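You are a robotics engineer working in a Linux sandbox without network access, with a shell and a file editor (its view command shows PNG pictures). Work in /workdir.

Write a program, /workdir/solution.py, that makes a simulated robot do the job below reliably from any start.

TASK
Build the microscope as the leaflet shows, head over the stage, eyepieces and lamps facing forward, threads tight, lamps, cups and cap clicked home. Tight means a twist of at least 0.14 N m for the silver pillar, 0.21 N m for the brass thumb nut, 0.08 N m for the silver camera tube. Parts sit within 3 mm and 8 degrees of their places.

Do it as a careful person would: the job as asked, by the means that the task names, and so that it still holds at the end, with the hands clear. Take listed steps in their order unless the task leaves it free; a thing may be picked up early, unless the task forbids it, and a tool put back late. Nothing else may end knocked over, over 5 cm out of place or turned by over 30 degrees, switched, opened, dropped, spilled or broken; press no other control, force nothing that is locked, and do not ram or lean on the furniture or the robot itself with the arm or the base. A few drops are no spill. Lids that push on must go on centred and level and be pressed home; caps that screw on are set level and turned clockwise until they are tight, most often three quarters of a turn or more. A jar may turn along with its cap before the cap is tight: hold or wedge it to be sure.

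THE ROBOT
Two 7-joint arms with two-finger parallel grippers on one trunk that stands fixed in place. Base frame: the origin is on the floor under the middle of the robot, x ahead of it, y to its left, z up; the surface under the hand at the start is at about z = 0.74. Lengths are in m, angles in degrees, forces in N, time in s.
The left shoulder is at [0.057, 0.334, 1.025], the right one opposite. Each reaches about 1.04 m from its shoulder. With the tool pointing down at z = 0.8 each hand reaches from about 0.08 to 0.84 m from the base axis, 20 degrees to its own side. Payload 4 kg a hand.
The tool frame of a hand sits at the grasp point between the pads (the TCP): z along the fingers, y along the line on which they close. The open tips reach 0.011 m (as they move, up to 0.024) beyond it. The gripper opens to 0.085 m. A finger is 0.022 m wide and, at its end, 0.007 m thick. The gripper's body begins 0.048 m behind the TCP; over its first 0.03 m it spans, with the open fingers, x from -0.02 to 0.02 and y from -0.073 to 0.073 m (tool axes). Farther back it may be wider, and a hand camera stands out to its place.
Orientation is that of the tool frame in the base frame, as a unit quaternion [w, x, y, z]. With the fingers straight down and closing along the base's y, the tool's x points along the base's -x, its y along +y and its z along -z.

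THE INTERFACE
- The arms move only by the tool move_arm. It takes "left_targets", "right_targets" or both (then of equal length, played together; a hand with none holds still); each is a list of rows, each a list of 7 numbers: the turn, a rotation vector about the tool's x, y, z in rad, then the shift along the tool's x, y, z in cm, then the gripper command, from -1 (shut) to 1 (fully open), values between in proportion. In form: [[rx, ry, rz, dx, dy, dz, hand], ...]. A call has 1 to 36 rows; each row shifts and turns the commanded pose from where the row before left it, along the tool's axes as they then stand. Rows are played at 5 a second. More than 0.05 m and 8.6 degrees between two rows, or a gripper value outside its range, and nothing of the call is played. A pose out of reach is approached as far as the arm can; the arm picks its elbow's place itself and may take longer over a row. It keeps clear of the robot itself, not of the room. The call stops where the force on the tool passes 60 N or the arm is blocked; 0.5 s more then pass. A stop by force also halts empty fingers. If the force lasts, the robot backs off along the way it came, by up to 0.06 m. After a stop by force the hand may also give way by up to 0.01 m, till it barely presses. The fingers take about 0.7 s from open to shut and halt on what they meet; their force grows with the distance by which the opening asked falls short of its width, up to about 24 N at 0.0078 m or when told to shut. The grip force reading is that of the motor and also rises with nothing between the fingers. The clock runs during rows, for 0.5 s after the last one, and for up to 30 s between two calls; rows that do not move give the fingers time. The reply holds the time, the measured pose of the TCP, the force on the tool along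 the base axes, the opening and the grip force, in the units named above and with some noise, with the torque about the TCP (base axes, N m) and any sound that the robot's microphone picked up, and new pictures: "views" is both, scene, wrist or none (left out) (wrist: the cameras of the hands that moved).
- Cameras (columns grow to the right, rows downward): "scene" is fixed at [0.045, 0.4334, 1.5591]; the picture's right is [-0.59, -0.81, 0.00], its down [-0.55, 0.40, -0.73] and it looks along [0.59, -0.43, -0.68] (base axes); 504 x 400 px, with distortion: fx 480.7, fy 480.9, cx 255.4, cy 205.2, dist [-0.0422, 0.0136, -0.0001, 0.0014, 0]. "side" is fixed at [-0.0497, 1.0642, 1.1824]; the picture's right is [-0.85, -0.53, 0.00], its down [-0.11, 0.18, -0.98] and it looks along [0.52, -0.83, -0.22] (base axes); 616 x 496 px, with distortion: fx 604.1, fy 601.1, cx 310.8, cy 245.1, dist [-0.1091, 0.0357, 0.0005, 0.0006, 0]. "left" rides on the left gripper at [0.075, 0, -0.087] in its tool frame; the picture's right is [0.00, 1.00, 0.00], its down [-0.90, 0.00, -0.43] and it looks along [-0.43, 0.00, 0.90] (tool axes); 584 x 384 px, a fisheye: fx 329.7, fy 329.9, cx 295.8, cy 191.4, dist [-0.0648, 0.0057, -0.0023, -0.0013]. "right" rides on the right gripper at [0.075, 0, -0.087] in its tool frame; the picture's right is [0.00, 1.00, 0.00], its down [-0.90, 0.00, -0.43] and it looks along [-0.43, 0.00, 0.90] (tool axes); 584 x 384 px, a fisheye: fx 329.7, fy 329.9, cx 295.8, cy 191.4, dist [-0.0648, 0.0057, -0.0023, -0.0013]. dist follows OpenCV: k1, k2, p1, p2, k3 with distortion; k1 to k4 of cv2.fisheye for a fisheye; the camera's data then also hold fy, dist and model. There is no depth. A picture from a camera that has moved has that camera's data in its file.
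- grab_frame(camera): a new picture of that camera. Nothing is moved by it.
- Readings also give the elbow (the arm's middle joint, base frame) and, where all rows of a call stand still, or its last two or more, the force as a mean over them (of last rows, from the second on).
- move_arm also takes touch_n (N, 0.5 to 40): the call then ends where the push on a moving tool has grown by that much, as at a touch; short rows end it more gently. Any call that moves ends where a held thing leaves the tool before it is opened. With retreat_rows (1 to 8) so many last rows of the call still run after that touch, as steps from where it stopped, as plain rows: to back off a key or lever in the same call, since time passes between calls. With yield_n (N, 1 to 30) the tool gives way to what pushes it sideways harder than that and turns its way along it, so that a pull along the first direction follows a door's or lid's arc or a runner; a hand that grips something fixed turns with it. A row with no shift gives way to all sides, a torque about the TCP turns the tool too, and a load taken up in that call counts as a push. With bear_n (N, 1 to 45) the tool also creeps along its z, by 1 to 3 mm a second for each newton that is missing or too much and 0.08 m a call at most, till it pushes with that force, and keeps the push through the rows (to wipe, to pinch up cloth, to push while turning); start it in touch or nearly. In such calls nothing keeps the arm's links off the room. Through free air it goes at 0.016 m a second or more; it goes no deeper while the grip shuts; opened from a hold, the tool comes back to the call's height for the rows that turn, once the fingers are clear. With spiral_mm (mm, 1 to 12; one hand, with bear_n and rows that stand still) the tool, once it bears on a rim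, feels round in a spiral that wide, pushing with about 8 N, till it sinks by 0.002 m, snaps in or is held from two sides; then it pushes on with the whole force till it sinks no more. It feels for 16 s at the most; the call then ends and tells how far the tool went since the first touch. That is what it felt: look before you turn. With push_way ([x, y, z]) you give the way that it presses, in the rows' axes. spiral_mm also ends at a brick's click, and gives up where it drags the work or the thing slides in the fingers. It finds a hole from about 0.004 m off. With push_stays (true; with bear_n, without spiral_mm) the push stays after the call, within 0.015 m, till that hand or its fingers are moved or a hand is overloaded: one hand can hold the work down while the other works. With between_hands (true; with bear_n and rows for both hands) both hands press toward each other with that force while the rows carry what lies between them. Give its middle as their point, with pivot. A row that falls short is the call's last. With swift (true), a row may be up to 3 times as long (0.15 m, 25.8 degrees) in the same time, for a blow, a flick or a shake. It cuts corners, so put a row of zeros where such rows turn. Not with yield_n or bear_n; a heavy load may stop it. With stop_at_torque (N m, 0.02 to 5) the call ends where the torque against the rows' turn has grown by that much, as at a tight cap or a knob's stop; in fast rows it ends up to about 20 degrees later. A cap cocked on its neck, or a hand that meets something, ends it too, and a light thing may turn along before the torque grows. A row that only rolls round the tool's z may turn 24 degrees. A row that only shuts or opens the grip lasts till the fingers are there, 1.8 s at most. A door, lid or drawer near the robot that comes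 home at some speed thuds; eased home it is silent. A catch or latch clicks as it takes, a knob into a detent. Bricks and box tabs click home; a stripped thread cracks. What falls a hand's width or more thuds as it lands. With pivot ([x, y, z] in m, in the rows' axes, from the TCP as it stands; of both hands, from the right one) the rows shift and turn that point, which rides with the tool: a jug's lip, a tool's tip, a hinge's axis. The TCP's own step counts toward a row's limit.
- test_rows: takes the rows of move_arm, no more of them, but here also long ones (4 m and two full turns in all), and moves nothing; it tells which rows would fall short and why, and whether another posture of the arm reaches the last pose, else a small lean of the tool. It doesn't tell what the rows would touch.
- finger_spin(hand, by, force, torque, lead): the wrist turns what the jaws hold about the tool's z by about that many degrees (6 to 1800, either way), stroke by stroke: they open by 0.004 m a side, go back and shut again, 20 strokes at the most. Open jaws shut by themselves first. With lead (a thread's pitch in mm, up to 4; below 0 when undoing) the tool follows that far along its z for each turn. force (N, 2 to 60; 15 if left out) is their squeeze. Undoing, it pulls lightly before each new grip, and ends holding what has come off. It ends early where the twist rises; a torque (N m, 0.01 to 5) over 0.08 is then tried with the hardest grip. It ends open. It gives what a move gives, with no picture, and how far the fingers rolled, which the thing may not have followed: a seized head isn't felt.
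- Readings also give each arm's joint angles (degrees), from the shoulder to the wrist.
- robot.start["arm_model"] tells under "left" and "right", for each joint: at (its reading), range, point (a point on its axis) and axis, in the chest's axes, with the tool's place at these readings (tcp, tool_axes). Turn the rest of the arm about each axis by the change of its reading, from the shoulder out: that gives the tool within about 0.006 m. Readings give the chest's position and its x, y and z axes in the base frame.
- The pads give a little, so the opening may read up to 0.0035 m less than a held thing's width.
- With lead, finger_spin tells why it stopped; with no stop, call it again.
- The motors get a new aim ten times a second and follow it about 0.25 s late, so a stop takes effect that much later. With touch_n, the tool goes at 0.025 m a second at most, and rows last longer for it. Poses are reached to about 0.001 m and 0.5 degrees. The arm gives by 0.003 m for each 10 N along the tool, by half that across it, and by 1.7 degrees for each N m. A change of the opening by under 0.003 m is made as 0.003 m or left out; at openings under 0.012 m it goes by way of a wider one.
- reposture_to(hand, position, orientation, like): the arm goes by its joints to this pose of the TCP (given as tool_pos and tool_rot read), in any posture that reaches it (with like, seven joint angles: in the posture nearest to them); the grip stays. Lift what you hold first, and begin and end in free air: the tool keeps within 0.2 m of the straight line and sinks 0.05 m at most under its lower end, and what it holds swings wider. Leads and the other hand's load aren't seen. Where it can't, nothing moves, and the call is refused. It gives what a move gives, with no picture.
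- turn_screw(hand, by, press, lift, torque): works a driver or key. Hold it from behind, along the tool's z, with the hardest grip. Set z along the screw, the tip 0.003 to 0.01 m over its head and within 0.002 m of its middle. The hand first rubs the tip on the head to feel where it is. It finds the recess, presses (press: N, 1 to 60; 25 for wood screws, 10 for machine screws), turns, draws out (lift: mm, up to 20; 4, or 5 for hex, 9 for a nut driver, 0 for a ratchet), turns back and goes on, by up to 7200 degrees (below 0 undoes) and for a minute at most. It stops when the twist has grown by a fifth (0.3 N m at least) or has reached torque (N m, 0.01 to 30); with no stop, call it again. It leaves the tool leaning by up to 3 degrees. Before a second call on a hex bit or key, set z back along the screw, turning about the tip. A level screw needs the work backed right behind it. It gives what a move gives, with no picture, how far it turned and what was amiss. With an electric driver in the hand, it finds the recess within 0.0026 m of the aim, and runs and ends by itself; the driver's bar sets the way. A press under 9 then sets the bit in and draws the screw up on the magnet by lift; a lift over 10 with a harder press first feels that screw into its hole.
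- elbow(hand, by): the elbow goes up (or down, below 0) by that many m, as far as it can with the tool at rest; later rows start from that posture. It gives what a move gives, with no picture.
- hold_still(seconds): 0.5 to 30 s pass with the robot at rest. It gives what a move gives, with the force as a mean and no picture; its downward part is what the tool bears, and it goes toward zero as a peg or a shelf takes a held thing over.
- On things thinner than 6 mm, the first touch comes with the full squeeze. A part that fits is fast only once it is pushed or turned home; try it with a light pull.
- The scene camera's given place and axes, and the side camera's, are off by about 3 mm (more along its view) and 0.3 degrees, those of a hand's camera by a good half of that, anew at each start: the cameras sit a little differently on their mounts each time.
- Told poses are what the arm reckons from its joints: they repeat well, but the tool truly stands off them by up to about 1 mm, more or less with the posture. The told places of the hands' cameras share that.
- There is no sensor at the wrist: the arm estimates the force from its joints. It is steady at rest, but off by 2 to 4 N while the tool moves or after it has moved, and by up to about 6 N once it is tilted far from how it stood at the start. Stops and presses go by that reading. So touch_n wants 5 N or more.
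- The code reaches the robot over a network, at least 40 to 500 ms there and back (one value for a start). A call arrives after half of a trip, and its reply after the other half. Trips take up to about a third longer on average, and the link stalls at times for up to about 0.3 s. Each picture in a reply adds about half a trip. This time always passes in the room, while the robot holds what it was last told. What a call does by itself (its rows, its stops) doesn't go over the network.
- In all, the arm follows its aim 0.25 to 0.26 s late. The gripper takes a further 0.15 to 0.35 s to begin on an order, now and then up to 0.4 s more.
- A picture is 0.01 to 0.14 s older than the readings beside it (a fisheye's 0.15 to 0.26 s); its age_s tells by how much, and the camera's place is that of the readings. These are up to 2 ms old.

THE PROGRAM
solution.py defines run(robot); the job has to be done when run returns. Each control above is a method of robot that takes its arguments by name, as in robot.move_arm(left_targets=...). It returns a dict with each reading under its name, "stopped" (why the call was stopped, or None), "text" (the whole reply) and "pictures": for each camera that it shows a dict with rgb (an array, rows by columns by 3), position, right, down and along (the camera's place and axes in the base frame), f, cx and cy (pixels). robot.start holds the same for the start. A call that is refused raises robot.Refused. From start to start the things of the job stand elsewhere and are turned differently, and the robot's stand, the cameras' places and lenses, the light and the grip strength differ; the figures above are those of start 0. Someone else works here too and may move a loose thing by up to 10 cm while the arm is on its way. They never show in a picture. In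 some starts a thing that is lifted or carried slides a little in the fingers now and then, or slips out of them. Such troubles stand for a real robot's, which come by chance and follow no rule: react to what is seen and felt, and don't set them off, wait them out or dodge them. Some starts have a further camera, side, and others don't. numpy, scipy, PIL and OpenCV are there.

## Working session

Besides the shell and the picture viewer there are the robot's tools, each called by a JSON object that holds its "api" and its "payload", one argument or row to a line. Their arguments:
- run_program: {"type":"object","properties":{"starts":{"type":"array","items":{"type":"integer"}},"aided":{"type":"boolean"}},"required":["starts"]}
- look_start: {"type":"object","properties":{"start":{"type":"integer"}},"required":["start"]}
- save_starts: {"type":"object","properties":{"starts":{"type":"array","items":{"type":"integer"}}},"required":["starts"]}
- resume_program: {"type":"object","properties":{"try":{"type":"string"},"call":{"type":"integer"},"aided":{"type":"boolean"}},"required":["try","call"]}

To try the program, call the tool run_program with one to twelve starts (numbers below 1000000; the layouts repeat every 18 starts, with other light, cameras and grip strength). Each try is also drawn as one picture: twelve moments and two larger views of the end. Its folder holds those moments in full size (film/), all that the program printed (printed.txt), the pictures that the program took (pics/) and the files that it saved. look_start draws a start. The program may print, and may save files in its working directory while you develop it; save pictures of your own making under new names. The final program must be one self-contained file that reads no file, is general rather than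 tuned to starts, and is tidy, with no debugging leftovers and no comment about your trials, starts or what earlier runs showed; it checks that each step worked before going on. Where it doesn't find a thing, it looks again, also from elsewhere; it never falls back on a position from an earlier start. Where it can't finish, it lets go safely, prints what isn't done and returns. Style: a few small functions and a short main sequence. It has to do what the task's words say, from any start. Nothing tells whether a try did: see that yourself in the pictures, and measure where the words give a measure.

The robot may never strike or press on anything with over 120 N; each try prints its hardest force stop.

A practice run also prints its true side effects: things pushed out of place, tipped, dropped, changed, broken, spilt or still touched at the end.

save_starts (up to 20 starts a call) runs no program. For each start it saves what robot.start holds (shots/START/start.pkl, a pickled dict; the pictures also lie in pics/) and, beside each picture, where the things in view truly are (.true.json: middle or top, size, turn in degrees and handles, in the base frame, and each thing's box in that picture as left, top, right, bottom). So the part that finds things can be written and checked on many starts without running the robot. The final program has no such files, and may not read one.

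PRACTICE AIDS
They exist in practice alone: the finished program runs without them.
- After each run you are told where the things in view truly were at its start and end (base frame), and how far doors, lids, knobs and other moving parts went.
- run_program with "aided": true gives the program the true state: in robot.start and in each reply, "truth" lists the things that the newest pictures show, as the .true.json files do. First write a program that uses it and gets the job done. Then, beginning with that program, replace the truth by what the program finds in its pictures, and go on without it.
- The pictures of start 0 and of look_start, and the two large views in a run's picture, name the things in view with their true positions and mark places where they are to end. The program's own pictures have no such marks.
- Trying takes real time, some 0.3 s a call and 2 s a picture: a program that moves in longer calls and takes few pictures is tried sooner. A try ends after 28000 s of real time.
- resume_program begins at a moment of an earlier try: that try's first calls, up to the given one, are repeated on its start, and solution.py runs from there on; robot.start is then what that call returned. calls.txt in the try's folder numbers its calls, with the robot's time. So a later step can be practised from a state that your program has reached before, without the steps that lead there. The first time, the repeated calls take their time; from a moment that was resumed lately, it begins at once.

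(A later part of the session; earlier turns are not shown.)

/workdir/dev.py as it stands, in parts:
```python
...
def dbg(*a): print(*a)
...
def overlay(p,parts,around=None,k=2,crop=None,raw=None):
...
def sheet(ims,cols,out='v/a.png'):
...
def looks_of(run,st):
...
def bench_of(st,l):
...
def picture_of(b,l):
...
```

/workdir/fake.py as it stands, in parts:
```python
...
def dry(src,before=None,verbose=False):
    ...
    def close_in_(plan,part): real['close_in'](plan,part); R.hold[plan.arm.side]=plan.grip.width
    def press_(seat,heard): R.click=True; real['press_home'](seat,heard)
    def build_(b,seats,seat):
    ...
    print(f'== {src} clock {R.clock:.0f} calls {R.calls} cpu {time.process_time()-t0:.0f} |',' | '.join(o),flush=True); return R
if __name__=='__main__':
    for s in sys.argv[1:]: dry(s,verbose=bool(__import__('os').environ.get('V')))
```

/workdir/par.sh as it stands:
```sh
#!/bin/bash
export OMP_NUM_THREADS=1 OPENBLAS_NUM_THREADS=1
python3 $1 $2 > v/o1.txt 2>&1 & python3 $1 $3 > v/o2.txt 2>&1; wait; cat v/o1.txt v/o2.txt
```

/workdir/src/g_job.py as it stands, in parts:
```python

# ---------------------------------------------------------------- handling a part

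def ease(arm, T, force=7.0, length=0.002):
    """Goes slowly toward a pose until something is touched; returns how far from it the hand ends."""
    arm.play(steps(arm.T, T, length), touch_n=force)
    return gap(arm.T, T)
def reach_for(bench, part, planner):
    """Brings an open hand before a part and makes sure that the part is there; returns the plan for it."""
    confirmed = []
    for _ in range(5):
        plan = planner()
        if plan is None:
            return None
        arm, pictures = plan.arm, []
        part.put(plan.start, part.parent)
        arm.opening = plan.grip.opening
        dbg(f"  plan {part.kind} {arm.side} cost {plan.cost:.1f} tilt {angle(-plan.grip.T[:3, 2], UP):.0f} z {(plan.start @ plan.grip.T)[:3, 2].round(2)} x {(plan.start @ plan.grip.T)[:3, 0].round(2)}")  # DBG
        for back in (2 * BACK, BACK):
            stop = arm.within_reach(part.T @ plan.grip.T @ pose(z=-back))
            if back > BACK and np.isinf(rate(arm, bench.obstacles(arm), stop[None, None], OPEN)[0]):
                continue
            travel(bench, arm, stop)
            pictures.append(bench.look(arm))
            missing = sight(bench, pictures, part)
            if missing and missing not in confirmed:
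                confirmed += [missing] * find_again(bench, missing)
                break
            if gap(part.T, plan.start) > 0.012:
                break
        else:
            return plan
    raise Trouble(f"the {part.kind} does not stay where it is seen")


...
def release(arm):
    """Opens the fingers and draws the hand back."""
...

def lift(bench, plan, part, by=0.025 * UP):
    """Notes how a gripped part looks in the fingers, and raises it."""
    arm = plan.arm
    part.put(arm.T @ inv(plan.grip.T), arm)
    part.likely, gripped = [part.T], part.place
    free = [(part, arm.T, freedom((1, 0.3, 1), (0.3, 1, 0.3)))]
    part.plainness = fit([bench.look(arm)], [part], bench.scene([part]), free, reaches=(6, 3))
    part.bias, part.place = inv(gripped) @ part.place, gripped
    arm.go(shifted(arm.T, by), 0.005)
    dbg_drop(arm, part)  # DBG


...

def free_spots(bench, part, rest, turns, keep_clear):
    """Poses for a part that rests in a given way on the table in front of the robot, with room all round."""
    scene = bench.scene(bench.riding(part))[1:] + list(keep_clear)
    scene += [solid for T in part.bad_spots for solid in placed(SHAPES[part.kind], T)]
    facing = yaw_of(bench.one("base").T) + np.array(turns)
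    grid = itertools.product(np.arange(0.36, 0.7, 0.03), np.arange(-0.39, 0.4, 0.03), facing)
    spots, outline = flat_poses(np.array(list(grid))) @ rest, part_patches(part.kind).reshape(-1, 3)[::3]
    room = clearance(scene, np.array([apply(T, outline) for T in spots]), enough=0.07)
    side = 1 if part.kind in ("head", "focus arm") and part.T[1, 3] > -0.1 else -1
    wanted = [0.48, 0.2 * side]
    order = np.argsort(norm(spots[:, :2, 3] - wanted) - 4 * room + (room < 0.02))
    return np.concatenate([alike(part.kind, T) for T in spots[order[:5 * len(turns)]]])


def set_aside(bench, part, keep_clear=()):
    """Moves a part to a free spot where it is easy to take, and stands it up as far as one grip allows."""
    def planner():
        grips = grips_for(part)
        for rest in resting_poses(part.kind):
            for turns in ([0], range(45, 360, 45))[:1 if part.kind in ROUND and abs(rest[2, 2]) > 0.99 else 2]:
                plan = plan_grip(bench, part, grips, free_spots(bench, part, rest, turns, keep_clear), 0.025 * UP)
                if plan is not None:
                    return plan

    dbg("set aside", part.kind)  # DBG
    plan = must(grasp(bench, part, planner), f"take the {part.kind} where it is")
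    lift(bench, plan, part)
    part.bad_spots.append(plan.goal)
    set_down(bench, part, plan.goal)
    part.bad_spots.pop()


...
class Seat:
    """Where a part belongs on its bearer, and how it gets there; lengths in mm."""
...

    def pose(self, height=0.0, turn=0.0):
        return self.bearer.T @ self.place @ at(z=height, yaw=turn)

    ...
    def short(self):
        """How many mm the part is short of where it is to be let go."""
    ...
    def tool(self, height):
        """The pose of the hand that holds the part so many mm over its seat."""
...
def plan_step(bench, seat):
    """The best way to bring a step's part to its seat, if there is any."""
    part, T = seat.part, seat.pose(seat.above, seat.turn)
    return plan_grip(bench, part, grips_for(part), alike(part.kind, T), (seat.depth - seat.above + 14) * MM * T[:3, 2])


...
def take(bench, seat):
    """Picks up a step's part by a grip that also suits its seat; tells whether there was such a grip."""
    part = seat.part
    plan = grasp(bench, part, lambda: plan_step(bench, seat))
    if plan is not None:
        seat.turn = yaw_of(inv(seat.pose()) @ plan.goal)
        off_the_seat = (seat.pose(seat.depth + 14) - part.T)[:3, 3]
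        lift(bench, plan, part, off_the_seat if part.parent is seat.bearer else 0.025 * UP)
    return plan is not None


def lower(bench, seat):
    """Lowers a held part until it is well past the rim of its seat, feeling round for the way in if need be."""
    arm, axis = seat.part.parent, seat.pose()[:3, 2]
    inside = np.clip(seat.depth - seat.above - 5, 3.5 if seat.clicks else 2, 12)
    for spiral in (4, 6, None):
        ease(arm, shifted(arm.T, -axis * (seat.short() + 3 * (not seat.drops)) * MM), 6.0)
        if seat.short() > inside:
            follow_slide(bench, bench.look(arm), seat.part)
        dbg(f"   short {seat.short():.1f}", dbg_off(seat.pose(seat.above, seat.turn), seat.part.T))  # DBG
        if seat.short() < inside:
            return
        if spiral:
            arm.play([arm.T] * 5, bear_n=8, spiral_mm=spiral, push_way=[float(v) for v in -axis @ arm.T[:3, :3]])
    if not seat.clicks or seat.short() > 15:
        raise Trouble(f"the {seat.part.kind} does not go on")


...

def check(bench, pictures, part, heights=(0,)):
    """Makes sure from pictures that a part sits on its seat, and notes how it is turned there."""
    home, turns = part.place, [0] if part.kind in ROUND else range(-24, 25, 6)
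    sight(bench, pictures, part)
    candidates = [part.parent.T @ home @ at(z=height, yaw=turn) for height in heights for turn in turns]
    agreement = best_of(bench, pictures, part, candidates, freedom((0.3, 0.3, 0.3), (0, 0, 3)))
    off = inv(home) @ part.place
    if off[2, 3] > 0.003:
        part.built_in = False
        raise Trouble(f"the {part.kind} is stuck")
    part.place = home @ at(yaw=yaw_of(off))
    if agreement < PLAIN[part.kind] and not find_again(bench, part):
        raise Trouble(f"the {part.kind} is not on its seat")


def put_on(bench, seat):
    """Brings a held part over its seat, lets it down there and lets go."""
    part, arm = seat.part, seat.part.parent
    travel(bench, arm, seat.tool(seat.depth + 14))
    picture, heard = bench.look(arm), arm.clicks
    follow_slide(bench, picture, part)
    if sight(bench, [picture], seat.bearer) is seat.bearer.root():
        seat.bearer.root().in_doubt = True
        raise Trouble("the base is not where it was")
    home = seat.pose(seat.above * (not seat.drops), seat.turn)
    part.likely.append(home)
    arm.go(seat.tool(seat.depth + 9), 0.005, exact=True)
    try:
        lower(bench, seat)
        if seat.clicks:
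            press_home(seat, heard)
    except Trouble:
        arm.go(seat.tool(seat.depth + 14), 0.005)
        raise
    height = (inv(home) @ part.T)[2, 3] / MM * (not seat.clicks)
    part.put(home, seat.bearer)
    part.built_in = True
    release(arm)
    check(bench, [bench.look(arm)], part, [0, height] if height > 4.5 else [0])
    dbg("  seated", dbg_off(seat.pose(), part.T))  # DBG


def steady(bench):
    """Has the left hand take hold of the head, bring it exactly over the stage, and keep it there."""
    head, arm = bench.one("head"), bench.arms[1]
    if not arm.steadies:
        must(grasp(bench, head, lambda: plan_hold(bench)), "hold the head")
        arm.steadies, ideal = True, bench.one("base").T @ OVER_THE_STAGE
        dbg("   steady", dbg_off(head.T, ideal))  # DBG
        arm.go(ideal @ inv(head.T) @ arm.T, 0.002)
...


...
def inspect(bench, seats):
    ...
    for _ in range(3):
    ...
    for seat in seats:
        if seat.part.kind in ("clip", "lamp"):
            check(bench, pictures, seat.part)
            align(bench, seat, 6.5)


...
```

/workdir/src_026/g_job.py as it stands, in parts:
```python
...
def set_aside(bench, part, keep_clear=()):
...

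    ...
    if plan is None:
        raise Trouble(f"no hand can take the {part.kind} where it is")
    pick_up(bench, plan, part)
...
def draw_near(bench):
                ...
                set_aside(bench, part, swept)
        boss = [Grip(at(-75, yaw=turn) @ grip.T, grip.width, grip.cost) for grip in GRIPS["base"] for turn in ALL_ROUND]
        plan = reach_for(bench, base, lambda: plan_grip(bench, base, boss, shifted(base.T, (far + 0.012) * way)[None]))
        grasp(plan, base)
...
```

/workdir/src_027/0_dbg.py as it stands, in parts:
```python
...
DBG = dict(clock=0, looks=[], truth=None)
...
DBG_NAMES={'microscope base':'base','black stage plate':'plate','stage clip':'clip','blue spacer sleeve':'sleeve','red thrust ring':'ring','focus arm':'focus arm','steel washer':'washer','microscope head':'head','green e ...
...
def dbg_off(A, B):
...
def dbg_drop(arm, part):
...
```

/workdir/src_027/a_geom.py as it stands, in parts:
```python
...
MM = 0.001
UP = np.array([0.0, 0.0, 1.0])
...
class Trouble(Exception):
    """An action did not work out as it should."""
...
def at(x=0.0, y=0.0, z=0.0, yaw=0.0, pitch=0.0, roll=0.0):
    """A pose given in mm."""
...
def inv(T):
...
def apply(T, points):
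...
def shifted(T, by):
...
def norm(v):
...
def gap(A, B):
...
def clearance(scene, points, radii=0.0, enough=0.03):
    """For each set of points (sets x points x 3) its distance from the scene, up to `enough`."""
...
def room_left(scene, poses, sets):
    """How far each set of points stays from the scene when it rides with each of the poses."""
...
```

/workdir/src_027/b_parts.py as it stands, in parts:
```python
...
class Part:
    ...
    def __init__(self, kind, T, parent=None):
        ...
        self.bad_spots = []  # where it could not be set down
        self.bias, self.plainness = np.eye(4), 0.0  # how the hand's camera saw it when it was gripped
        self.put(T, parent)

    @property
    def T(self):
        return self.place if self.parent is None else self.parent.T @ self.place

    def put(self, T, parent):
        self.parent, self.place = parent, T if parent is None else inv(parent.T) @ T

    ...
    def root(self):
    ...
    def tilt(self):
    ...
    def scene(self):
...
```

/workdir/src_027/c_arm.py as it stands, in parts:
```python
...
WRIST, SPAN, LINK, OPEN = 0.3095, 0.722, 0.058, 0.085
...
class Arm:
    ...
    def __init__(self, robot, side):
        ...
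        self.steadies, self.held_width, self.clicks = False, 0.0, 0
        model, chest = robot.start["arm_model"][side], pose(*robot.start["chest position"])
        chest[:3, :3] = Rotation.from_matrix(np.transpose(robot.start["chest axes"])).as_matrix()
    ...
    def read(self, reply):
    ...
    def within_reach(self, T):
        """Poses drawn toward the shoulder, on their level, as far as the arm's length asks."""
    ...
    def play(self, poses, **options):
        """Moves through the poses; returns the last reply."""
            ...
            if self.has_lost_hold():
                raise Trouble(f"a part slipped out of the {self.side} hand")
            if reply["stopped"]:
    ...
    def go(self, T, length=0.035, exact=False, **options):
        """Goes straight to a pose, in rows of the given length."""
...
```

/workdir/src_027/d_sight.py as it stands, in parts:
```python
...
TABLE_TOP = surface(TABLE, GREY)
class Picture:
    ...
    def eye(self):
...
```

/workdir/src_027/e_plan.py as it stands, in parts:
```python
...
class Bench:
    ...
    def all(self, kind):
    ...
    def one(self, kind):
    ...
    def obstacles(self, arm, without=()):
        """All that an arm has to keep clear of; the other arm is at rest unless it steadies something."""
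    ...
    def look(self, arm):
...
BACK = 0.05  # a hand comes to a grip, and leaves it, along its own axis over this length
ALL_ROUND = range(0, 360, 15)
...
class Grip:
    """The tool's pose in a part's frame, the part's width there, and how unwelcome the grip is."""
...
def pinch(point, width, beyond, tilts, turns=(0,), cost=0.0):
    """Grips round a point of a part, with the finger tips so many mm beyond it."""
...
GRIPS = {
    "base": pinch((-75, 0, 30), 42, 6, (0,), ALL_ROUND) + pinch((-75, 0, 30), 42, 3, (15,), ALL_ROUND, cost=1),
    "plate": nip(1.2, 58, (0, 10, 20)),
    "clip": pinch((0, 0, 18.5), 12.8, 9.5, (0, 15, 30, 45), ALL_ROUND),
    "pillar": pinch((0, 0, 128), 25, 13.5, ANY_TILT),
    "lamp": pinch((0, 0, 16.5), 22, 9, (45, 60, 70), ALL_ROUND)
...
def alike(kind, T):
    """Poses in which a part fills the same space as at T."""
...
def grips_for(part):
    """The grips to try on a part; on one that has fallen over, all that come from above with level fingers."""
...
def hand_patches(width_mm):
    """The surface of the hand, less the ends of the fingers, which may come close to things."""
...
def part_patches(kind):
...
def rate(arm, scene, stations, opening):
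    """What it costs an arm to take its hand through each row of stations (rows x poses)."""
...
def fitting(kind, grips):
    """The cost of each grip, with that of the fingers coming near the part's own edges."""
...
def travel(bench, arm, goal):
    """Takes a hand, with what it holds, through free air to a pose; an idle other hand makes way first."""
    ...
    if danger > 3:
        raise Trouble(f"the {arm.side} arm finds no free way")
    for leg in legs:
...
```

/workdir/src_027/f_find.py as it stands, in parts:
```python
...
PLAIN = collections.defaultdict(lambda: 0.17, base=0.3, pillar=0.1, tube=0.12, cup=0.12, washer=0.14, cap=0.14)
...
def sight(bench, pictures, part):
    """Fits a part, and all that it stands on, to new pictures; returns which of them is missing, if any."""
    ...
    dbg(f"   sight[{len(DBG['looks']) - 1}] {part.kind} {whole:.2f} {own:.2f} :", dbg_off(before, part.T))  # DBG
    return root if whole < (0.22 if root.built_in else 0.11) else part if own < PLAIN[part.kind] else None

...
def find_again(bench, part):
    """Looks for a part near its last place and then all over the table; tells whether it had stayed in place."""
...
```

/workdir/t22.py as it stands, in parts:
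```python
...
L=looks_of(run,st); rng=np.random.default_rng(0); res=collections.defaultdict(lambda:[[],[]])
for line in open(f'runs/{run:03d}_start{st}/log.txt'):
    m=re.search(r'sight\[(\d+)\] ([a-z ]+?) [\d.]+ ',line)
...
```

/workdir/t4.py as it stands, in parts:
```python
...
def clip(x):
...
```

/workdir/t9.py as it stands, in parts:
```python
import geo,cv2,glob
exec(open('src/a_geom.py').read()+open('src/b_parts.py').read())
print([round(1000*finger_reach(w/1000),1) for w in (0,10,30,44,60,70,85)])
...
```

```bash
cd /workdir && python3 - <<'E'
p='src/g_job.py'; s=open(p).read()
def rep(a,b,new):
    global s
    i=s.index(a); j=s.index(b,i); s=s[:i]+new+s[j:]
def sub(a,b):
    global s
    assert s.count(a)==1,(a,s.count(a)); s=s.replace(a,b)
sub('''# ---------------------------------------------------------------- handling a part
''','''# ---------------------------------------------------------------- handling a part

HOVER = 32  # mm; from here a part is lowered by touch, since it may have slid down in the fingers

''')
rep('def lift(','def free_spots','''def lift(plan, part, by=0.025 * UP):
    arm = plan.arm
    part.put(arm.T @ inv(plan.grip.T), arm)
    part.likely = [part.T]
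    arm.go(shifted(arm.T, by), 0.005)
    dbg_drop(arm, part)  # DBG


def set_down(bench, part, T):
    arm = part.parent
    travel(bench, arm, arm.within_reach(shifted(T, HOVER * MM * UP) @ inv(part.place)))
    part.likely.append(T)
    if ease(arm, shifted(T, 0.016 * UP) @ inv(part.place), length=0.004) < 0.002:
        ease(arm, shifted(T, -0.003 * UP) @ inv(part.place), 5.0)
    part.put(T, None)
    release(arm)
    if sight(bench, [bench.look(arm)], part):
        find_again(bench, part)


''')
sub("    lift(bench, plan, part)\n","    lift(plan, part)\n")
sub("lift(bench, plan, part, off_the_seat","lift(plan, part, off_the_seat")
sub('''    def pose(self, height=0.0, turn=0.0):''','''    @property
    def rim(self):
        """So far short the part stays if it misses the way in."""
        return self.depth - self.above

    def pose(self, height=0.0, turn=0.0):''')
sub("(seat.depth - seat.above + 14) * MM","(seat.rim + 14) * MM")
rep('def lower(','def check(','''def feel_down(seat):
    """Lowers a held part toward its seat until it meets something; tells whether it is then well past the rim."""
    arm, axis = seat.part.parent, seat.pose()[:3, 2]
    ease(arm, shifted(arm.T, -axis * (seat.short() + 3 * (not seat.drops)) * MM), 6.0)
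    dbg(f"   short {seat.short():.1f}", dbg_off(seat.pose(seat.above, seat.turn), seat.part.T))  # DBG
    return seat.short() < np.clip(seat.rim - 5, 3.5 if seat.clicks else 2, 12)


def spiral_in(seat):
    """Finds a deep seat by feeling round on its rim; tells whether that worked."""
    arm, axis = seat.part.parent, seat.pose()[:3, 2]
    for width in (4, 6):
        arm.play([arm.T] * 5, bear_n=8, spiral_mm=width, push_way=[float(v) for v in -axis @ arm.T[:3, :3]])
        if feel_down(seat):
            return True
    return False


def hop_in(seat):
    """Finds a shallow seat without a sideways push: of many spots, it is where the part goes deepest."""
    def hop(spot):
        height = seat.short() + seat.depth + 2
        arm.play([shifted(arm.T, axis * (seat.rim + 2) * MM)] * 2 + [shifted(seat.tool(height), spot @ across)] * 2)
        return feel_down(seat)

    arm, axis = seat.part.parent, seat.pose()[:3, 2]
    across = np.array([np.cross(arm.T[:3, 1], axis), arm.T[:3, 1]]) * MM
    spots = np.array([(1.3 * (i + j % 2 / 2), 1.13 * j) for i in range(-9, 10) for j in range(-3, 4)])
    swing = 0.035 * gap(arm.T, seat.part.T) / MM  # a long part is off mostly by a swing between the fingers
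    far = norm(spots / [np.hypot(1, swing), 1])
    spots, shorts = spots[np.argsort(far)[:(far < 3.2).sum()]], [seat.short()]
    for spot in spots[1:]:
        if hop(spot):
            return True
        shorts.append(seat.short())
        if min(shorts) < sorted(shorts)[-2] - seat.rim / 2:
            if min(shorts) < shorts[-1]:
                hop(spots[np.argmin(shorts)])
            if seat.short() < min(shorts) + seat.rim / 4:
                return True
    return False


def press_home(seat, heard):
    """Pushes a held part on, a little at a time, until it clicks; then takes the load off."""
    arm, axis, start = seat.part.parent, seat.pose()[:3, 2], seat.short()
    for _ in range(12):
        if arm.clicks == heard and arm.force @ axis < 34 and seat.short() > start - 7:
            arm.play([shifted(arm.T, -0.00125 * k * axis) for k in (1, 2)])
            dbg(f"   press F {arm.force @ axis:.0f}", dbg_off(seat.pose(0, seat.turn), seat.part.T))  # DBG
    arm.play([shifted(arm.T, 0.0003 * max(arm.force @ axis, 0) * axis)])
    return arm.clicks > heard


''')
rep('def put_on(','def steady(','''def put_on(bench, seat):
    """Brings a held part over its seat, lets it down there and lets go."""
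    part, arm, base = seat.part, seat.part.parent, seat.bearer.root()
    travel(bench, arm, arm.within_reach(seat.tool(seat.depth + HOVER)))
    if sight(bench, [bench.look(arm)], seat.bearer) is base:
        base.in_doubt = True
        raise Trouble("the base is not where it was")
    home, heard = seat.pose(seat.above * (not seat.drops), seat.turn), arm.clicks
    part.likely.append(home)
    if ease(arm, seat.tool(seat.depth + 14), length=0.004) < 0.002:
        arm.go(seat.tool(seat.depth + 13), exact=True)
    inside = feel_down(seat) or (hop_in if seat.rim < 15 else spiral_in)(seat)
    if not inside or seat.clicks and not press_home(seat, heard):
        arm.go(shifted(arm.T, home[:3, 2] * (seat.rim + 14) * MM), 0.005)
        raise Trouble(f"the {part.kind} does not go home")
    height = (inv(home) @ part.T)[2, 3] / MM * (not seat.clicks)
    part.put(home, seat.bearer)
    part.built_in = True
    release(arm)
    check(bench, [bench.look(arm)], part, [0, height] if height > 4.5 else [0])
    dbg("  seated", dbg_off(seat.pose(), part.T))  # DBG


''')
sub('''        if seat.part.kind in ("clip", "lamp"):
            check(bench, pictures''','''        if seat.part.kind == "lamp":
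            check(bench, pictures''')
open(p,'w').write(s)

p='src/b_parts.py'; s=open(p).read()
sub("        self.bias, self.plainness = np.eye(4), 0.0  # how the hand's camera saw it when it was gripped\n","")
open(p,'w').write(s)
p='src/e_plan.py'; s=open(p).read()
sub('''pinch((-75, 0, 30), 42, 6, (0,), ALL_ROUND) + pinch((-75, 0, 30), 42, 3, (15,), ALL_ROUND, cost=1),''','''[Grip(at(-75, yaw=turn) @ grip.T, grip.width, grip.cost)
             for grip in nip(24, 42, (0, 15, 30)) for turn in ALL_ROUND],''')
open(p,'w').write(s)
p='src/f_find.py'; s=open(p).read()
sub('''    return root if whole < (0.22 if root.built_in else 0.11) else part if own < PLAIN[part.kind] else None''','''    if whole < (0.22 if root.built_in else 0.11):
        return root
    return part if own < PLAIN[part.kind] and part.kind != "base" else None''')
open(p,'w').write(s)
E
sed -i 's/def press_(seat,heard): R.click=True; real/def press_(seat,heard): R.click=True; return real/' fake.py
cat > t31.py <<'E'
import dev; from dev import *
import fake
G=dev.__dict__
class Stop(BaseException): pass
FOOT=pinch((0, 0, 16.5), 22, 9, (45, 60, 70), ALL_ROUND); STEM=pinch((0,0,46),6,8,(45,60,75),ALL_ROUND)
def before(b,seat):
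    if seat.part.kind!='lamp': return
    base=b.one('base'); L=b.all('lamp'); out=[]
    for name,grips in (('foot',FOOT),('stem',STEM)):
        G['GRIPS']['lamp']=grips; row=[]
        for i in (0,1):
            for s in (-1,1):
                s1,s2=Seat(L[i],base,at(0,66*s,22),10),Seat(L[1-i],base,at(0,-66*s,22),10)
                p1=plan_step(b,s1); keep=L[i].T,L[i].parent; L[i].put(s1.pose(),base); p2=plan_step(b,s2); L[i].put(*keep)
                row.append('/'.join('--' if p is None else f'{p.cost:.1f}{p.arm.side[0]}' for p in(p1,p2)))
        out.append(name+' '+' '.join(row))
    sys.stdout.write(src+' '+' | '.join(out)+'\n'); raise Stop
keep=GRIPS['lamp']
for src in sys.argv[1:]:
    GRIPS['lamp']=keep
    try: fake.dry(src,before)
    except Stop: pass
E
./par.sh t31.py "0 1 2 3 5 6 25:101 27:118 27:113" "7 8 10 12 14 16 26:105 27:110 27:117 27:114"
```

```text
0 foot 2.1r/2.7r 2.4r/2.0r --/2.9r --/2.1r | stem 2.7r/-- 3.7r/2.7r --/-- --/2.7r
1 foot 2.7r/3.3r 3.0r/2.7r --/3.3r --/2.7r | stem --/6.8l 5.1l/9.0r --/6.6l --/--
2 foot 2.5l/3.9r 3.1l/3.2l --/3.1r --/2.5l | stem 3.1l/-- --/-- --/-- --/3.1l
3 foot 4.4l/3.3r 3.0r/3.5r 3.3r/2.9r --/3.5r | stem --/-- --/-- --/-- --/--
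5 foot --/3.6r 3.2l/-- --/2.0r --/-- | stem --/-- --/-- --/2.4r --/--
6 foot 2.1r/2.8r 2.3r/2.1r --/2.8r --/2.1r | stem 3.6r/-- 3.6r/2.9r --/-- --/3.6r
25:101 foot 3.1r/3.6r 2.9l/3.0r 5.8r/3.4l --/3.1r | stem --/-- 5.0l/-- --/-- --/--
27:118 foot --/3.4r 2.9l/-- --/3.3r --/-- | stem --/-- 6.3l/-- --/-- --/--
27:113 foot --/3.6r 3.2l/-- --/2.0r --/-- | stem --/-- --/-- --/2.4r --/--
7 foot 2.4r/3.2r 2.7r/2.4r --/3.3r --/2.4r | stem --/-- 6.3l/-- --/7.7l --/--
8 foot 2.5r/4.0r 2.9r/2.5r --/4.0r --/2.5r | stem --/-- 5.0l/7.5r --/6.4l --/--
10 foot --/3.4r 2.9l/-- --/3.3r --/-- | stem --/-- 6.3l/-- --/-- --/--
12 foot 5.1r/3.0r 3.2r/4.1r 3.5r/2.2r 3.0r/4.1r | stem --/7.4l 4.7l/-- --/6.2l --/--
14 foot 2.2l/4.2r 2.8l/2.5l --/2.5r --/2.2l | stem 2.5l/-- --/-- --/3.2r --/2.5l
16 foot 6.4l/3.2r 3.0r/7.1l --/2.2r --/6.4l | stem --/-- --/-- --/-- --/--
26:105 foot 4.7l/3.3r 3.0l/5.0l --/2.5r --/4.7l | stem --/-- --/-- --/3.3r --/--
27:110 foot 2.5l/3.6r 3.0l/3.3l --/3.1r --/2.5l | stem 3.1l/-- --/-- --/-- --/3.1l
27:117 foot --/-- 3.3r/-- --/4.8l --/-- | stem --/-- 5.1r/-- --/-- --/--
27:114 foot 2.1r/2.8r 2.3r/2.1r --/2.8r --/2.1r | stem 3.6r/-- 3.6r/2.9r --/-- --/3.6r
```

```bash
cd /workdir && grep -h "aligned" runs/*/log.txt | awk '{print $3}' | sort | uniq -c; grep -l "aligned lamp" runs/*/log.txt | head; grep -h -B8 "aligned lamp" runs/*/log.txt | grep -E "seated|aligned|grasp" | head
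```

```text
      1 -0.0
      1 -0.2
      1 -0.4
      1 -0.5
      4 clip
      3 focus
```

```bash
cd /workdir && for s in 109 111 116; do echo == $s; grep -E "RESCUE|LOST|TROUBLE|DROP|set aside|plan " runs/027_start$s/log.txt | sed 's/ z \[.*//; s/(wall.*//; s/  */ /g; s/TROUBLE //; s/cost //; s/set aside.*/SA/' | cut -d' ' -f2- | uniq -c | awk '{n=$1; $1=""; printf "%s%s;", $0, (n>1? " x" n:"")}' | sed 's/ RESCUE /\n/g; s/ the / /g; s/no hand can take/NOTAKE/g; s/ where it is//g; s/finds no free way/NOWAY/g; s/a part slipped out of/slip/g; s/plan [a-z]* //g' | cut -c1-420; echo; done
```

```text
== 109
 SA; left 2.3 tilt 15; SA; right 1.0 tilt 30; right 1.0 tilt 0;
tube; SA; left 0.8 tilt 15; DROP tube 50; slip left hand; SA; left 0.9 tilt 15; RESCUED tube;
cap; SA; right 1.4 tilt 0; DROP cap 42; slip right hand; SA; right 4.3 tilt 135; fingers did not close on cap as they should; SA; right 4.2 tilt 135; SA; right 2.7 tilt 105; SA; right 2.3 tilt 90; SA; right 2.3 tilt 105; still lying; SA; right 2.3 tilt 105; SA; right 2.3 tilt 105; SA; right 2.3 tilt 90; SA; right 2.3 tilt 90; still lying; SA; right 2.3 tilt 105; SA; right 2.3 tilt 105; SA; right 2.3 tilt 90; SA; righ
lamp; right 2.8 tilt 45; DROP lamp 61; slip right hand; SA; right 5.1 tilt 105; right 4.2 tilt 120; right 6.2 tilt 120; SA; right 3.9 tilt 120; SA; right 4.3 tilt 75; SA; right 4.3 tilt 75; no hand can bring lamp to its place; SA; right 4.3 tilt 75; SA; right 4.3 tilt 75; SA; right 4.3 tilt 75; SA; right 4.3 tilt 75; no hand can bring lamp to its place; SA; right 4.3 tilt 75; SA; right 4.3 tilt 75; SA; right 4.3 tilt
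cup;

== 111
 right 1.5 tilt 0;
tube; SA; left 0.6 tilt 15; DROP tube 45; slip left hand; SA; NOTAKE tube; SA; NOTAKE tube; SA; NOTAKE tube; SA; NOTAKE tube; SA; NOTAKE tube; LOST tube;
cup; SA; right 3.1 tilt 30; fingers did not close on cup as they should; SA; right 2.7 tilt 120; DROP cup 64; slip right hand; SA; right 2.9 tilt 120; SA; right 1.6 tilt 120; fingers did not close on cup as they should; left arm NOWAY; SA; left 1.9 tilt 0; RESCUED cup;
focus arm; SA; arm left 1.3 tilt 0; DROP focus arm 49; slip left hand; SA; arm left 1.3 tilt 0; RESCUED focus arm;
pillar; SA; left 0.6 tilt 15; DROP pillar 54; slip left hand; SA; left 1.6 tilt 60; fingers did not close on pillar as they should; SA; NOTAKE pillar; SA; NOTAKE pillar; SA; NOTAKE pillar; SA; NOTAKE pillar; LOST pillar;
camera; SA; right 0.8 tilt 15; DROP camera 51; slip right hand; SA; right 1.6 tilt 105; SA; right 4.1 tilt 60; right 1.7 tilt 105; SA; right 4.6 tilt 60; right 1.7 tilt 105; SA; right 4.2 tilt 60; right 1.7 tilt 105; still lying; SA; right 4.6 tilt 60; right 1.7 tilt 105; SA; right 4.1 tilt 60; RESCUED camera;
nut; SA; right 2.2 tilt 15; DROP nut 52; slip right hand; SA; right 1.8 tilt 0; RESCUED nut;
lamp; left 3.8 tilt 45; DROP lamp 48; slip left hand; SA; NOTAKE lamp; SA; NOTAKE lamp; SA; NOTAKE lamp; SA; NOTAKE lamp; SA; NOTAKE lamp; LOST lamp;
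head;

== 116

ring; SA; right 1.5 tilt 0; DROP ring 63; slip right hand; SA; NOTAKE ring; SA; NOTAKE ring; SA; NOTAKE ring; SA; NOTAKE ring; SA; NOTAKE ring; LOST ring;
clip; right 0.8 tilt 15; DROP clip 49; slip right hand; SA; NOTAKE clip; SA; NOTAKE clip; SA; NOTAKE clip; SA; NOTAKE clip; SA; NOTAKE clip; LOST clip;
tube; SA; left 0.8 tilt 15; DROP tube 54; slip left hand; SA; right 1.9 tilt 135; SA; left 6.3 tilt 75; left arm NOWAY; SA; right 1.8 tilt 135; left arm NOWAY; SA; right 1.8 tilt 135; left arm NOWAY; SA; right 1.8 tilt 135; left arm NOWAY; SA; right 1.8 tilt 135; left arm NOWAY; LOST tube;
cup; SA; right 1.6 tilt 0; left arm NOWAY; SA; right 1.6 tilt 0; left arm NOWAY; SA; right 1.6 tilt 0; left arm NOWAY; SA; right 1.6 tilt 0; left arm NOWAY; SA; right 1.6 tilt 0; left arm NOWAY; SA; right 1.6 tilt 0; left arm NOWAY; LOST cup;
camera; SA; right 0.7 tilt 0; left arm NOWAY; SA; right 0.7 tilt 0; left arm NOWAY; SA; right 0.7 tilt 0; left arm NOWAY; SA; right 0.7 tilt 0; DROP camera 51; slip right hand; SA; right 0.7 tilt 0; RESCUED camera;
eyepiece; SA; right 0.8 tilt 15; DROP eyepiece 58; slip right hand; SA; NOTAKE eyepiece; SA; NOTAKE eyepiece; SA; NOTAKE eyepiece; SA; NOTAKE eyepiece; SA; NOTAKE eyepiece; LOST eyepiece;
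pillar; SA; left 0.8 tilt 30; DROP pillar 44; slip left hand; pillar is nowhere to be seen; SA; right 1.5 tilt 60; fingers did not close on pillar as they should; SA; right 1.8 tilt 60; fingers did not close on pillar as they should; SA; right 1.8 tilt 60; fingers did not close on pillar as they should; SA; right 1.8 tilt 60; fingers did not close on pillar as they should; LOST pillar;
focus arm; SA; arm left 1.6 tilt 15; DROP focus arm 58; slip left hand; SA; arm left 1.5 tilt 15; RESCUED focus arm;
lamp; right 2.6 tilt 45; DROP lamp 43; slip right hand; SA; NOTAKE lamp; SA; NOTAKE lamp; SA; NOTAKE lamp; SA; NOTAKE lamp; SA; NOTAKE lamp; LOST lamp;
head; SA; left 1.3 tilt 0; DROP head 54; slip left hand; SA; left 1.2 tilt 0; RESCUED head;
plate;
```

```bash
cd /workdir && cat > t32.py <<'E'
import dev; from dev import *
G=dev.__dict__
def case(run,st,kind,what='no hand can take'):
    L=looks_of(run,st); t=[int(l.split()[0]) for l in open(f'runs/{run:03d}_start{st}/log.txt') if what in l and kind in l][0]
    i=next(k for k,l in enumerate(L) if l['clock']>t+1); b,A=bench_of(st,L[i])
    for a in b.arms: a.T,a.q=a.rest,a.rest_joints
    part=max(b.all(kind),key=lambda p:p.tilt()); part.put(part.T,None)
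    return b,part,L,i
def why(b,part):
    grips=grips_for(part); starts=alike(part.kind,part.T)
    print('  grips',len(grips),'fit',np.isfinite(fitting(part.kind,grips)).sum(),end=' ')
    for arm in b.arms:
        sc=b.obstacles(arm,[part]); tools=np.concatenate([starts@g.T for g in grips]); st=np.stack([tools@pose(z=-BACK),tools,shifted(tools,0.025*UP)],1)
        span=(arm.span(st)<SPAN).all(1); armok=np.isfinite(rate(arm,TABLE_TOP[:0],st,grips[0].opening)); room=room_left(sc,st.reshape(-1,4,4),hand_patches(round(grips[0].opening/MM))).min(1).reshape(-1,3).min(1)
        ok=np.isfinite(rate(arm,sc,st,grips[0].opening)); fit_=np.repeat(np.isfinite(fitting(part.kind,grips)),len(starts))
        print(f'| {arm.side[0]} span {span.sum()} arm {armok.sum()} room {(room>=0.002).sum()} best {room[armok].max()/MM if armok.any() else -99:.1f} ok {ok.sum()} ok&fit {(ok&fit_).sum()}',end=' ')
    print()
if __name__=='__main__':
  for a in sys.argv[1:]:
    st,kind=a.split(':'); b,part,L,i=case(27,int(st),kind)
    tr=[(np.round(t['centre'],3).tolist(),t.get('tilt')) for l in L[i-3:i] for t in l['truth'] or [] if DBG_NAMES.get(t['name'])==kind and norm(t['centre']-part.T[:3,3])<0.1][-1:]
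    near=sorted((clearance(p.scene(),apply(part.T,part_patches(kind))).min(),p.kind) for p in b.parts if p is not part)[:2]
    print(a,i,(part.T[:3,3]/MM).round(),'tilt',round(part.tilt()),'axis',part.T[:3,2].round(2),'truth',tr,[(round(d/MM),k) for d,k in near]); why(b,part)
E
./par.sh t32.py "111:tube 111:pillar 111:lamp" "116:ring 116:clip 116:eyepiece 116:lamp" | sed 's/  */ /g'
```

```text
111:tube 41 [854. 652. 751.] tilt 86 axis [-0.31 0.95 0.07] truth [] [(30, 'base'), (30, 'camera')]
 grips 374 fit 374 | r span 0 arm 0 room 295 best -99.0 ok 0 ok&fit 0 | l span 0 arm 0 room 295 best -99.0 ok 0 ok&fit 0 
111:pillar 123 [ 760. -172. 752.] tilt 90 axis [ 0. -1. 0.] truth [] [(-7, 'tray'), (-1, 'lamp')]
 grips 258 fit 258 | r span 93 arm 93 room 22 best -0.8 ok 0 ok&fit 0 | l span 0 arm 0 room 22 best -99.0 ok 0 ok&fit 0 
Traceback (most recent call last):
 File "/workdir/t32.py", line 20, in <module>
 st,kind=a.split(':'); b,part,L,i=case(27,int(st),kind)
 ~~~~^^^^^^^^^^^^^^^^^
 File "/workdir/t32.py", line 5, in case
 i=next(k for k,l in enumerate(L) if l['clock']>t+1); b,A=bench_of(st,L[i])
StopIteration
116:ring 25 [ 647. -368. 740.] tilt 0 axis [0. 0. 1.] truth [([0.652, -0.346, 0.755], 15)] [(-4, 'tray'), (30, 'base')]
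 grips 6 fit 6 | r span 137 arm 126 room 0 best -2.4 ok 0 ok&fit 0 | l span 0 arm 0 room 0 best -99.0 ok 0 ok&fit 0 
116:clip 34 [ 773. -321. 745.] tilt 84 axis [-0.01 -0.99 0.11] truth [([0.738, -0.325, 0.768], 0)] [(-4, 'tray'), (2, 'clip')]
 grips 126 fit 118 | r span 14 arm 8 room 0 best -10.1 ok 0 ok&fit 0 | l span 0 arm 0 room 0 best -99.0 ok 0 ok&fit 0 
116:eyepiece 75 [ 501. -649. 754.] tilt 89 axis [-0.7 0.71 0.01] truth [([0.483, -0.632, 0.755], 90)] [(30, 'base'), (30, 'camera')]
 grips 311 fit 311 | r span 352 arm 116 room 210 best 15.7 ok 99 ok&fit 99 | l span 0 arm 0 room 210 best -99.0 ok 0 ok&fit 0 
116:lamp 153 [ 800. -373. 751.] tilt 90 axis [ 0.18 -0.98 0. ] truth [([0.816, -0.412, 0.75], 92)] [(0, 'cup'), (10, 'eyepiece')]
 grips 308 fit 308 | r span 18 arm 11 room 0 best -7.0 ok 0 ok&fit 0 | l span 0 arm 0 room 0 best -99.0 ok 0 ok&fit 0 
```

```bash
cd /workdir && for d in runs/02[0-7]_start*; do case $d in *027_start109|*027_start111|*027_start116) continue;; esac; [ -f $d/log.txt ] || continue; n=$(grep -c "grasp w" $d/log.txt); echo -n "${d#runs/}($n) "; grep -n -i -E "slipped|left the tool|leaves the|thud" $d/log.txt | head -4 | while IFS=: read ln rest; do echo; echo -n "   "; head -n $ln $d/log.txt | grep -E "plan |grasp w" | tail -2 | sed 's/ z \[.*//; s/ F \[.*//' | tr '\n' ' '; echo -n "$rest" | cut -c1-110 | tr -d '\n'; done; echo; done | sed 's/  */ /g' | grep -v '^$' | head -60
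```

```text
020_start0(0) 
020_start3(1) 
020_start8(0) 
021_start0(3) 
021_start3(2) 
021_start8(3) 
022_start0(18) 
022_start3(1) 
022_start8(11) 
025_start101(19) 
 1531 plan eyepiece right cost 0.6 tilt 15 1555 grasp w 28.8 of 28.8 1558 ! r stopped in row 3 (right hand): the held thing left the tool; the commanded pose is now the measure
 1531 plan eyepiece right cost 0.6 tilt 15 1555 grasp w 28.8 of 28.8 1558 TROUBLE a part slipped out of the right hand
025_start102(16) 
025_start103(16) 
025_start104(19) 
 766 plan focus arm left cost 0.9 tilt 0 783 grasp w 69.9 of 70.0 788 ! l stopped in row 3 (left hand): the held thing left the tool; the commanded pose is now the measured 
 766 plan focus arm left cost 0.9 tilt 0 783 grasp w 69.9 of 70.0 788 TROUBLE a part slipped out of the left hand
 1233 plan head left cost 1.0 tilt 0 1255 grasp w 55.9 of 56.0 1258 ! l stopped in row 7 (left hand): the held thing left the tool; the commanded pose is now the measured
 1233 plan head left cost 1.0 tilt 0 1255 grasp w 55.9 of 56.0 1258 TROUBLE a part slipped out of the left hand
026_start105(27) 
 918 plan washer right cost 1.9 tilt 10 941 grasp w 34.0 of 34.0 948 ! r heard: thud stopped in row 7 (right hand): the held thing left the tool; the commanded pose is now 
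 918 plan washer right cost 1.9 tilt 10 941 grasp w 34.0 of 34.0 948 TROUBLE a part slipped out of the right hand
026_start106(12) 
026_start107(19) 
 1016 plan nut right cost 1.4 tilt 0 1037 grasp w 30.8 of 31.4 1044 ! r heard: thud stopped in row 5 (right hand): the held thing left the tool; the commanded pose is now
 1016 plan nut right cost 1.4 tilt 0 1037 grasp w 30.8 of 31.4 1044 TROUBLE a part slipped out of the right hand
026_start108(17) 
027_start110(24) 
027_start112(7) 
 152 grasp w 30.0 of 36.0 173 plan base right cost 1.6 tilt 15 197 ! r stopped in row 1 (right hand): the held thing left the tool; the commanded pose is now the measured
 197 grasp w 9.2 of 42.0 250 plan base right cost 1.6 tilt 15 266 ! r stopped in row 1 (right hand): the held thing left the tool; the commanded pose is now the measured
 314 plan base right cost 1.6 tilt 15 331 grasp w 42.0 of 42.0 333 ! r stopped in row 5 (right hand): the held thing left the tool; the commanded pose is now the measured
 314 plan base right cost 1.6 tilt 15 331 grasp w 42.0 of 42.0 333 TROUBLE a part slipped out of the right hand
027_start113(24) 
027_start114(15) 
 130 plan head left cost 1.1 tilt 0 150 grasp w 56.0 of 56.0 157 ! l stopped in row 16 (left hand): the held thing left the tool; the commanded pose is now the measured
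 130 plan head left cost 1.1 tilt 0 150 grasp w 56.0 of 56.0 157 TROUBLE a part slipped out of the left hand
027_start115(8) 
027_start117(22) 
027_start118(25) 
 754 plan lamp right cost 3.7 tilt 60 776 grasp w 22.1 of 22.0 780 ! r stopped in row 4 (right hand): the held thing left the tool; the commanded pose is now the measured
 754 plan lamp right cost 3.7 tilt 60 776 grasp w 22.1 of 22.0 780 TROUBLE a part slipped out of the right hand
 1123 plan lamp right cost 2.8 tilt 105 1144 grasp w 21.6 of 22.0 1149 ! r stopped in row 2 (right hand): the held thing left the tool; the commanded pose is now the measure
 1123 plan lamp right cost 2.8 tilt 105 1144 grasp w 21.6 of 22.0 1149 TROUBLE a part slipped out of the right hand
```

```bash
cd /workdir && cat > t33.py <<'E'
from dev import *
# lying things by truth: crops round the true centre
ims=[]
for st,kinds in ((111,['pillar','lamp']),(116,['pillar','clip','ring','lamp'])):
    L=looks_of(27,st)
    for kind in kinds:
        c=[]
        for i,l in enumerate(L):
            for t in l['truth'] or []:
                if DBG_NAMES.get(t['name'])==kind and t.get('tilt',0)>10 and not any(p[2]==l['side'] for p in l['parts']): c.append((norm(np.array(l['shot']['position'])-t['centre']),i,t))
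        c.sort(key=lambda x:x[0]); print(st,kind,len(c),[(i,round(d,2)) for d,i,t in c[:3]],c and (np.round(c[0][2]['centre'],3),c[0][2].get('tilt'),c[0][2]['yaw']))
        for d,i,t in c[:1]+c[len(c)//3:len(c)//3+1]:
            b,A=bench_of(st,L[i]); p=picture_of(b,L[i]); im=overlay(p,[],k=2,crop=(np.array(t['centre']),75),raw=p.raw); cv2.putText(im,f'{st} {kind} {i}',(3,14),0,.5,(0,255,255)); ims.append(im)
sheet(ims,4)
E
python3 t33.py
```

```text
111 pillar 101 [(98, np.float64(0.19)), (97, np.float64(0.19)), (99, np.float64(0.22))] (array([0.66, 0.22, 0.76]), 94, -122.0)
111 lamp 6 [(211, np.float64(0.2)), (210, np.float64(0.2)), (209, np.float64(0.2))] (array([ 0.72, -0.3 ,  0.76]), 92, 64.0)
116 pillar 82 [(81, np.float64(0.2)), (82, np.float64(0.22)), (96, np.float64(0.25))] (array([0.78, 0.24, 0.75]), 90, -111.0)
116 clip 122 [(146, np.float64(0.19)), (31, np.float64(0.2)), (33, np.float64(0.2))] (array([ 0.73, -0.28,  0.76]), 39, -71.0)
116 ring 130 [(47, np.float64(0.17)), (22, np.float64(0.2)), (23, np.float64(0.2))] (array([ 0.65, -0.35,  0.76]), 15, -91.0)
116 lamp 16 [(152, np.float64(0.2)), (151, np.float64(0.2)), (149, np.float64(0.3))] (array([ 0.82, -0.41,  0.75]), 92, -44.0)
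```

View /workdir/v/a.png

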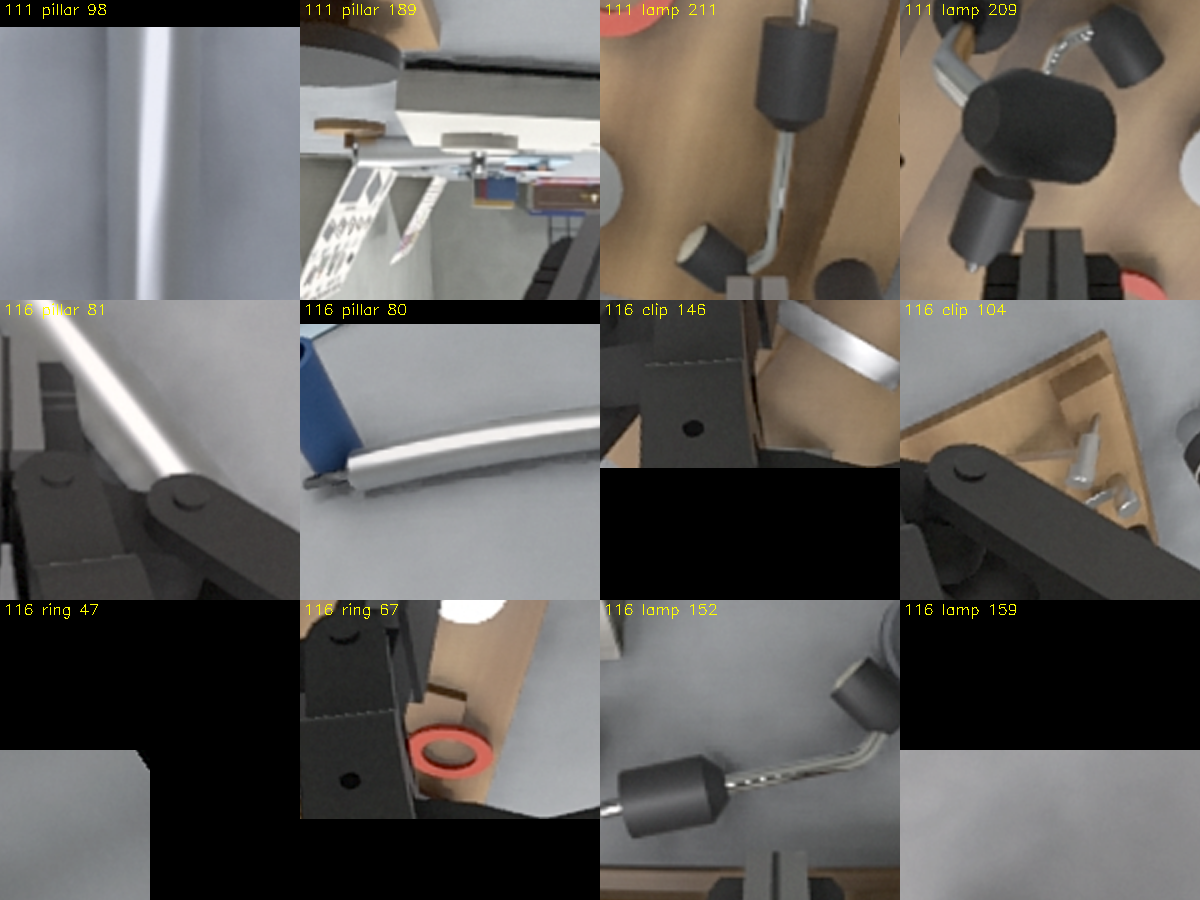

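```bash
cd /workdir && cat > t34.py <<'E'
from dev import *
def true_pose(t,kind):
    pts=part_patches(kind).reshape(-1,3); mid=(pts.min(0)+pts.max(0))/2
    return t
rows=[]
for st in (111,116):
    L=looks_of(27,st); seen=set()
    for i,l in enumerate(L):
        for t in l['truth'] or []:
            if t['name']=='silver pillar' and t.get('tilt',0)>80:
                key=tuple(np.round(t['centre'],2))
                if key not in seen: seen.add(key); print(st,i,{k:v for k,v in t.items() if k not in('name','box')})
E
python3 t34.py | cut -c1-330
```

```text
111 94 {'centre': [0.656, 0.221, 0.756], 'size': [0.025, 0.025, 0.178], 'yaw': -122.0, 'tilt': 94, 'foot_top_z': [0.733, 0.779]}
116 78 {'centre': [0.775, 0.245, 0.752], 'size': [0.025, 0.025, 0.178], 'yaw': -111.0, 'tilt': 90, 'foot_top_z': [0.735, 0.77]}
```

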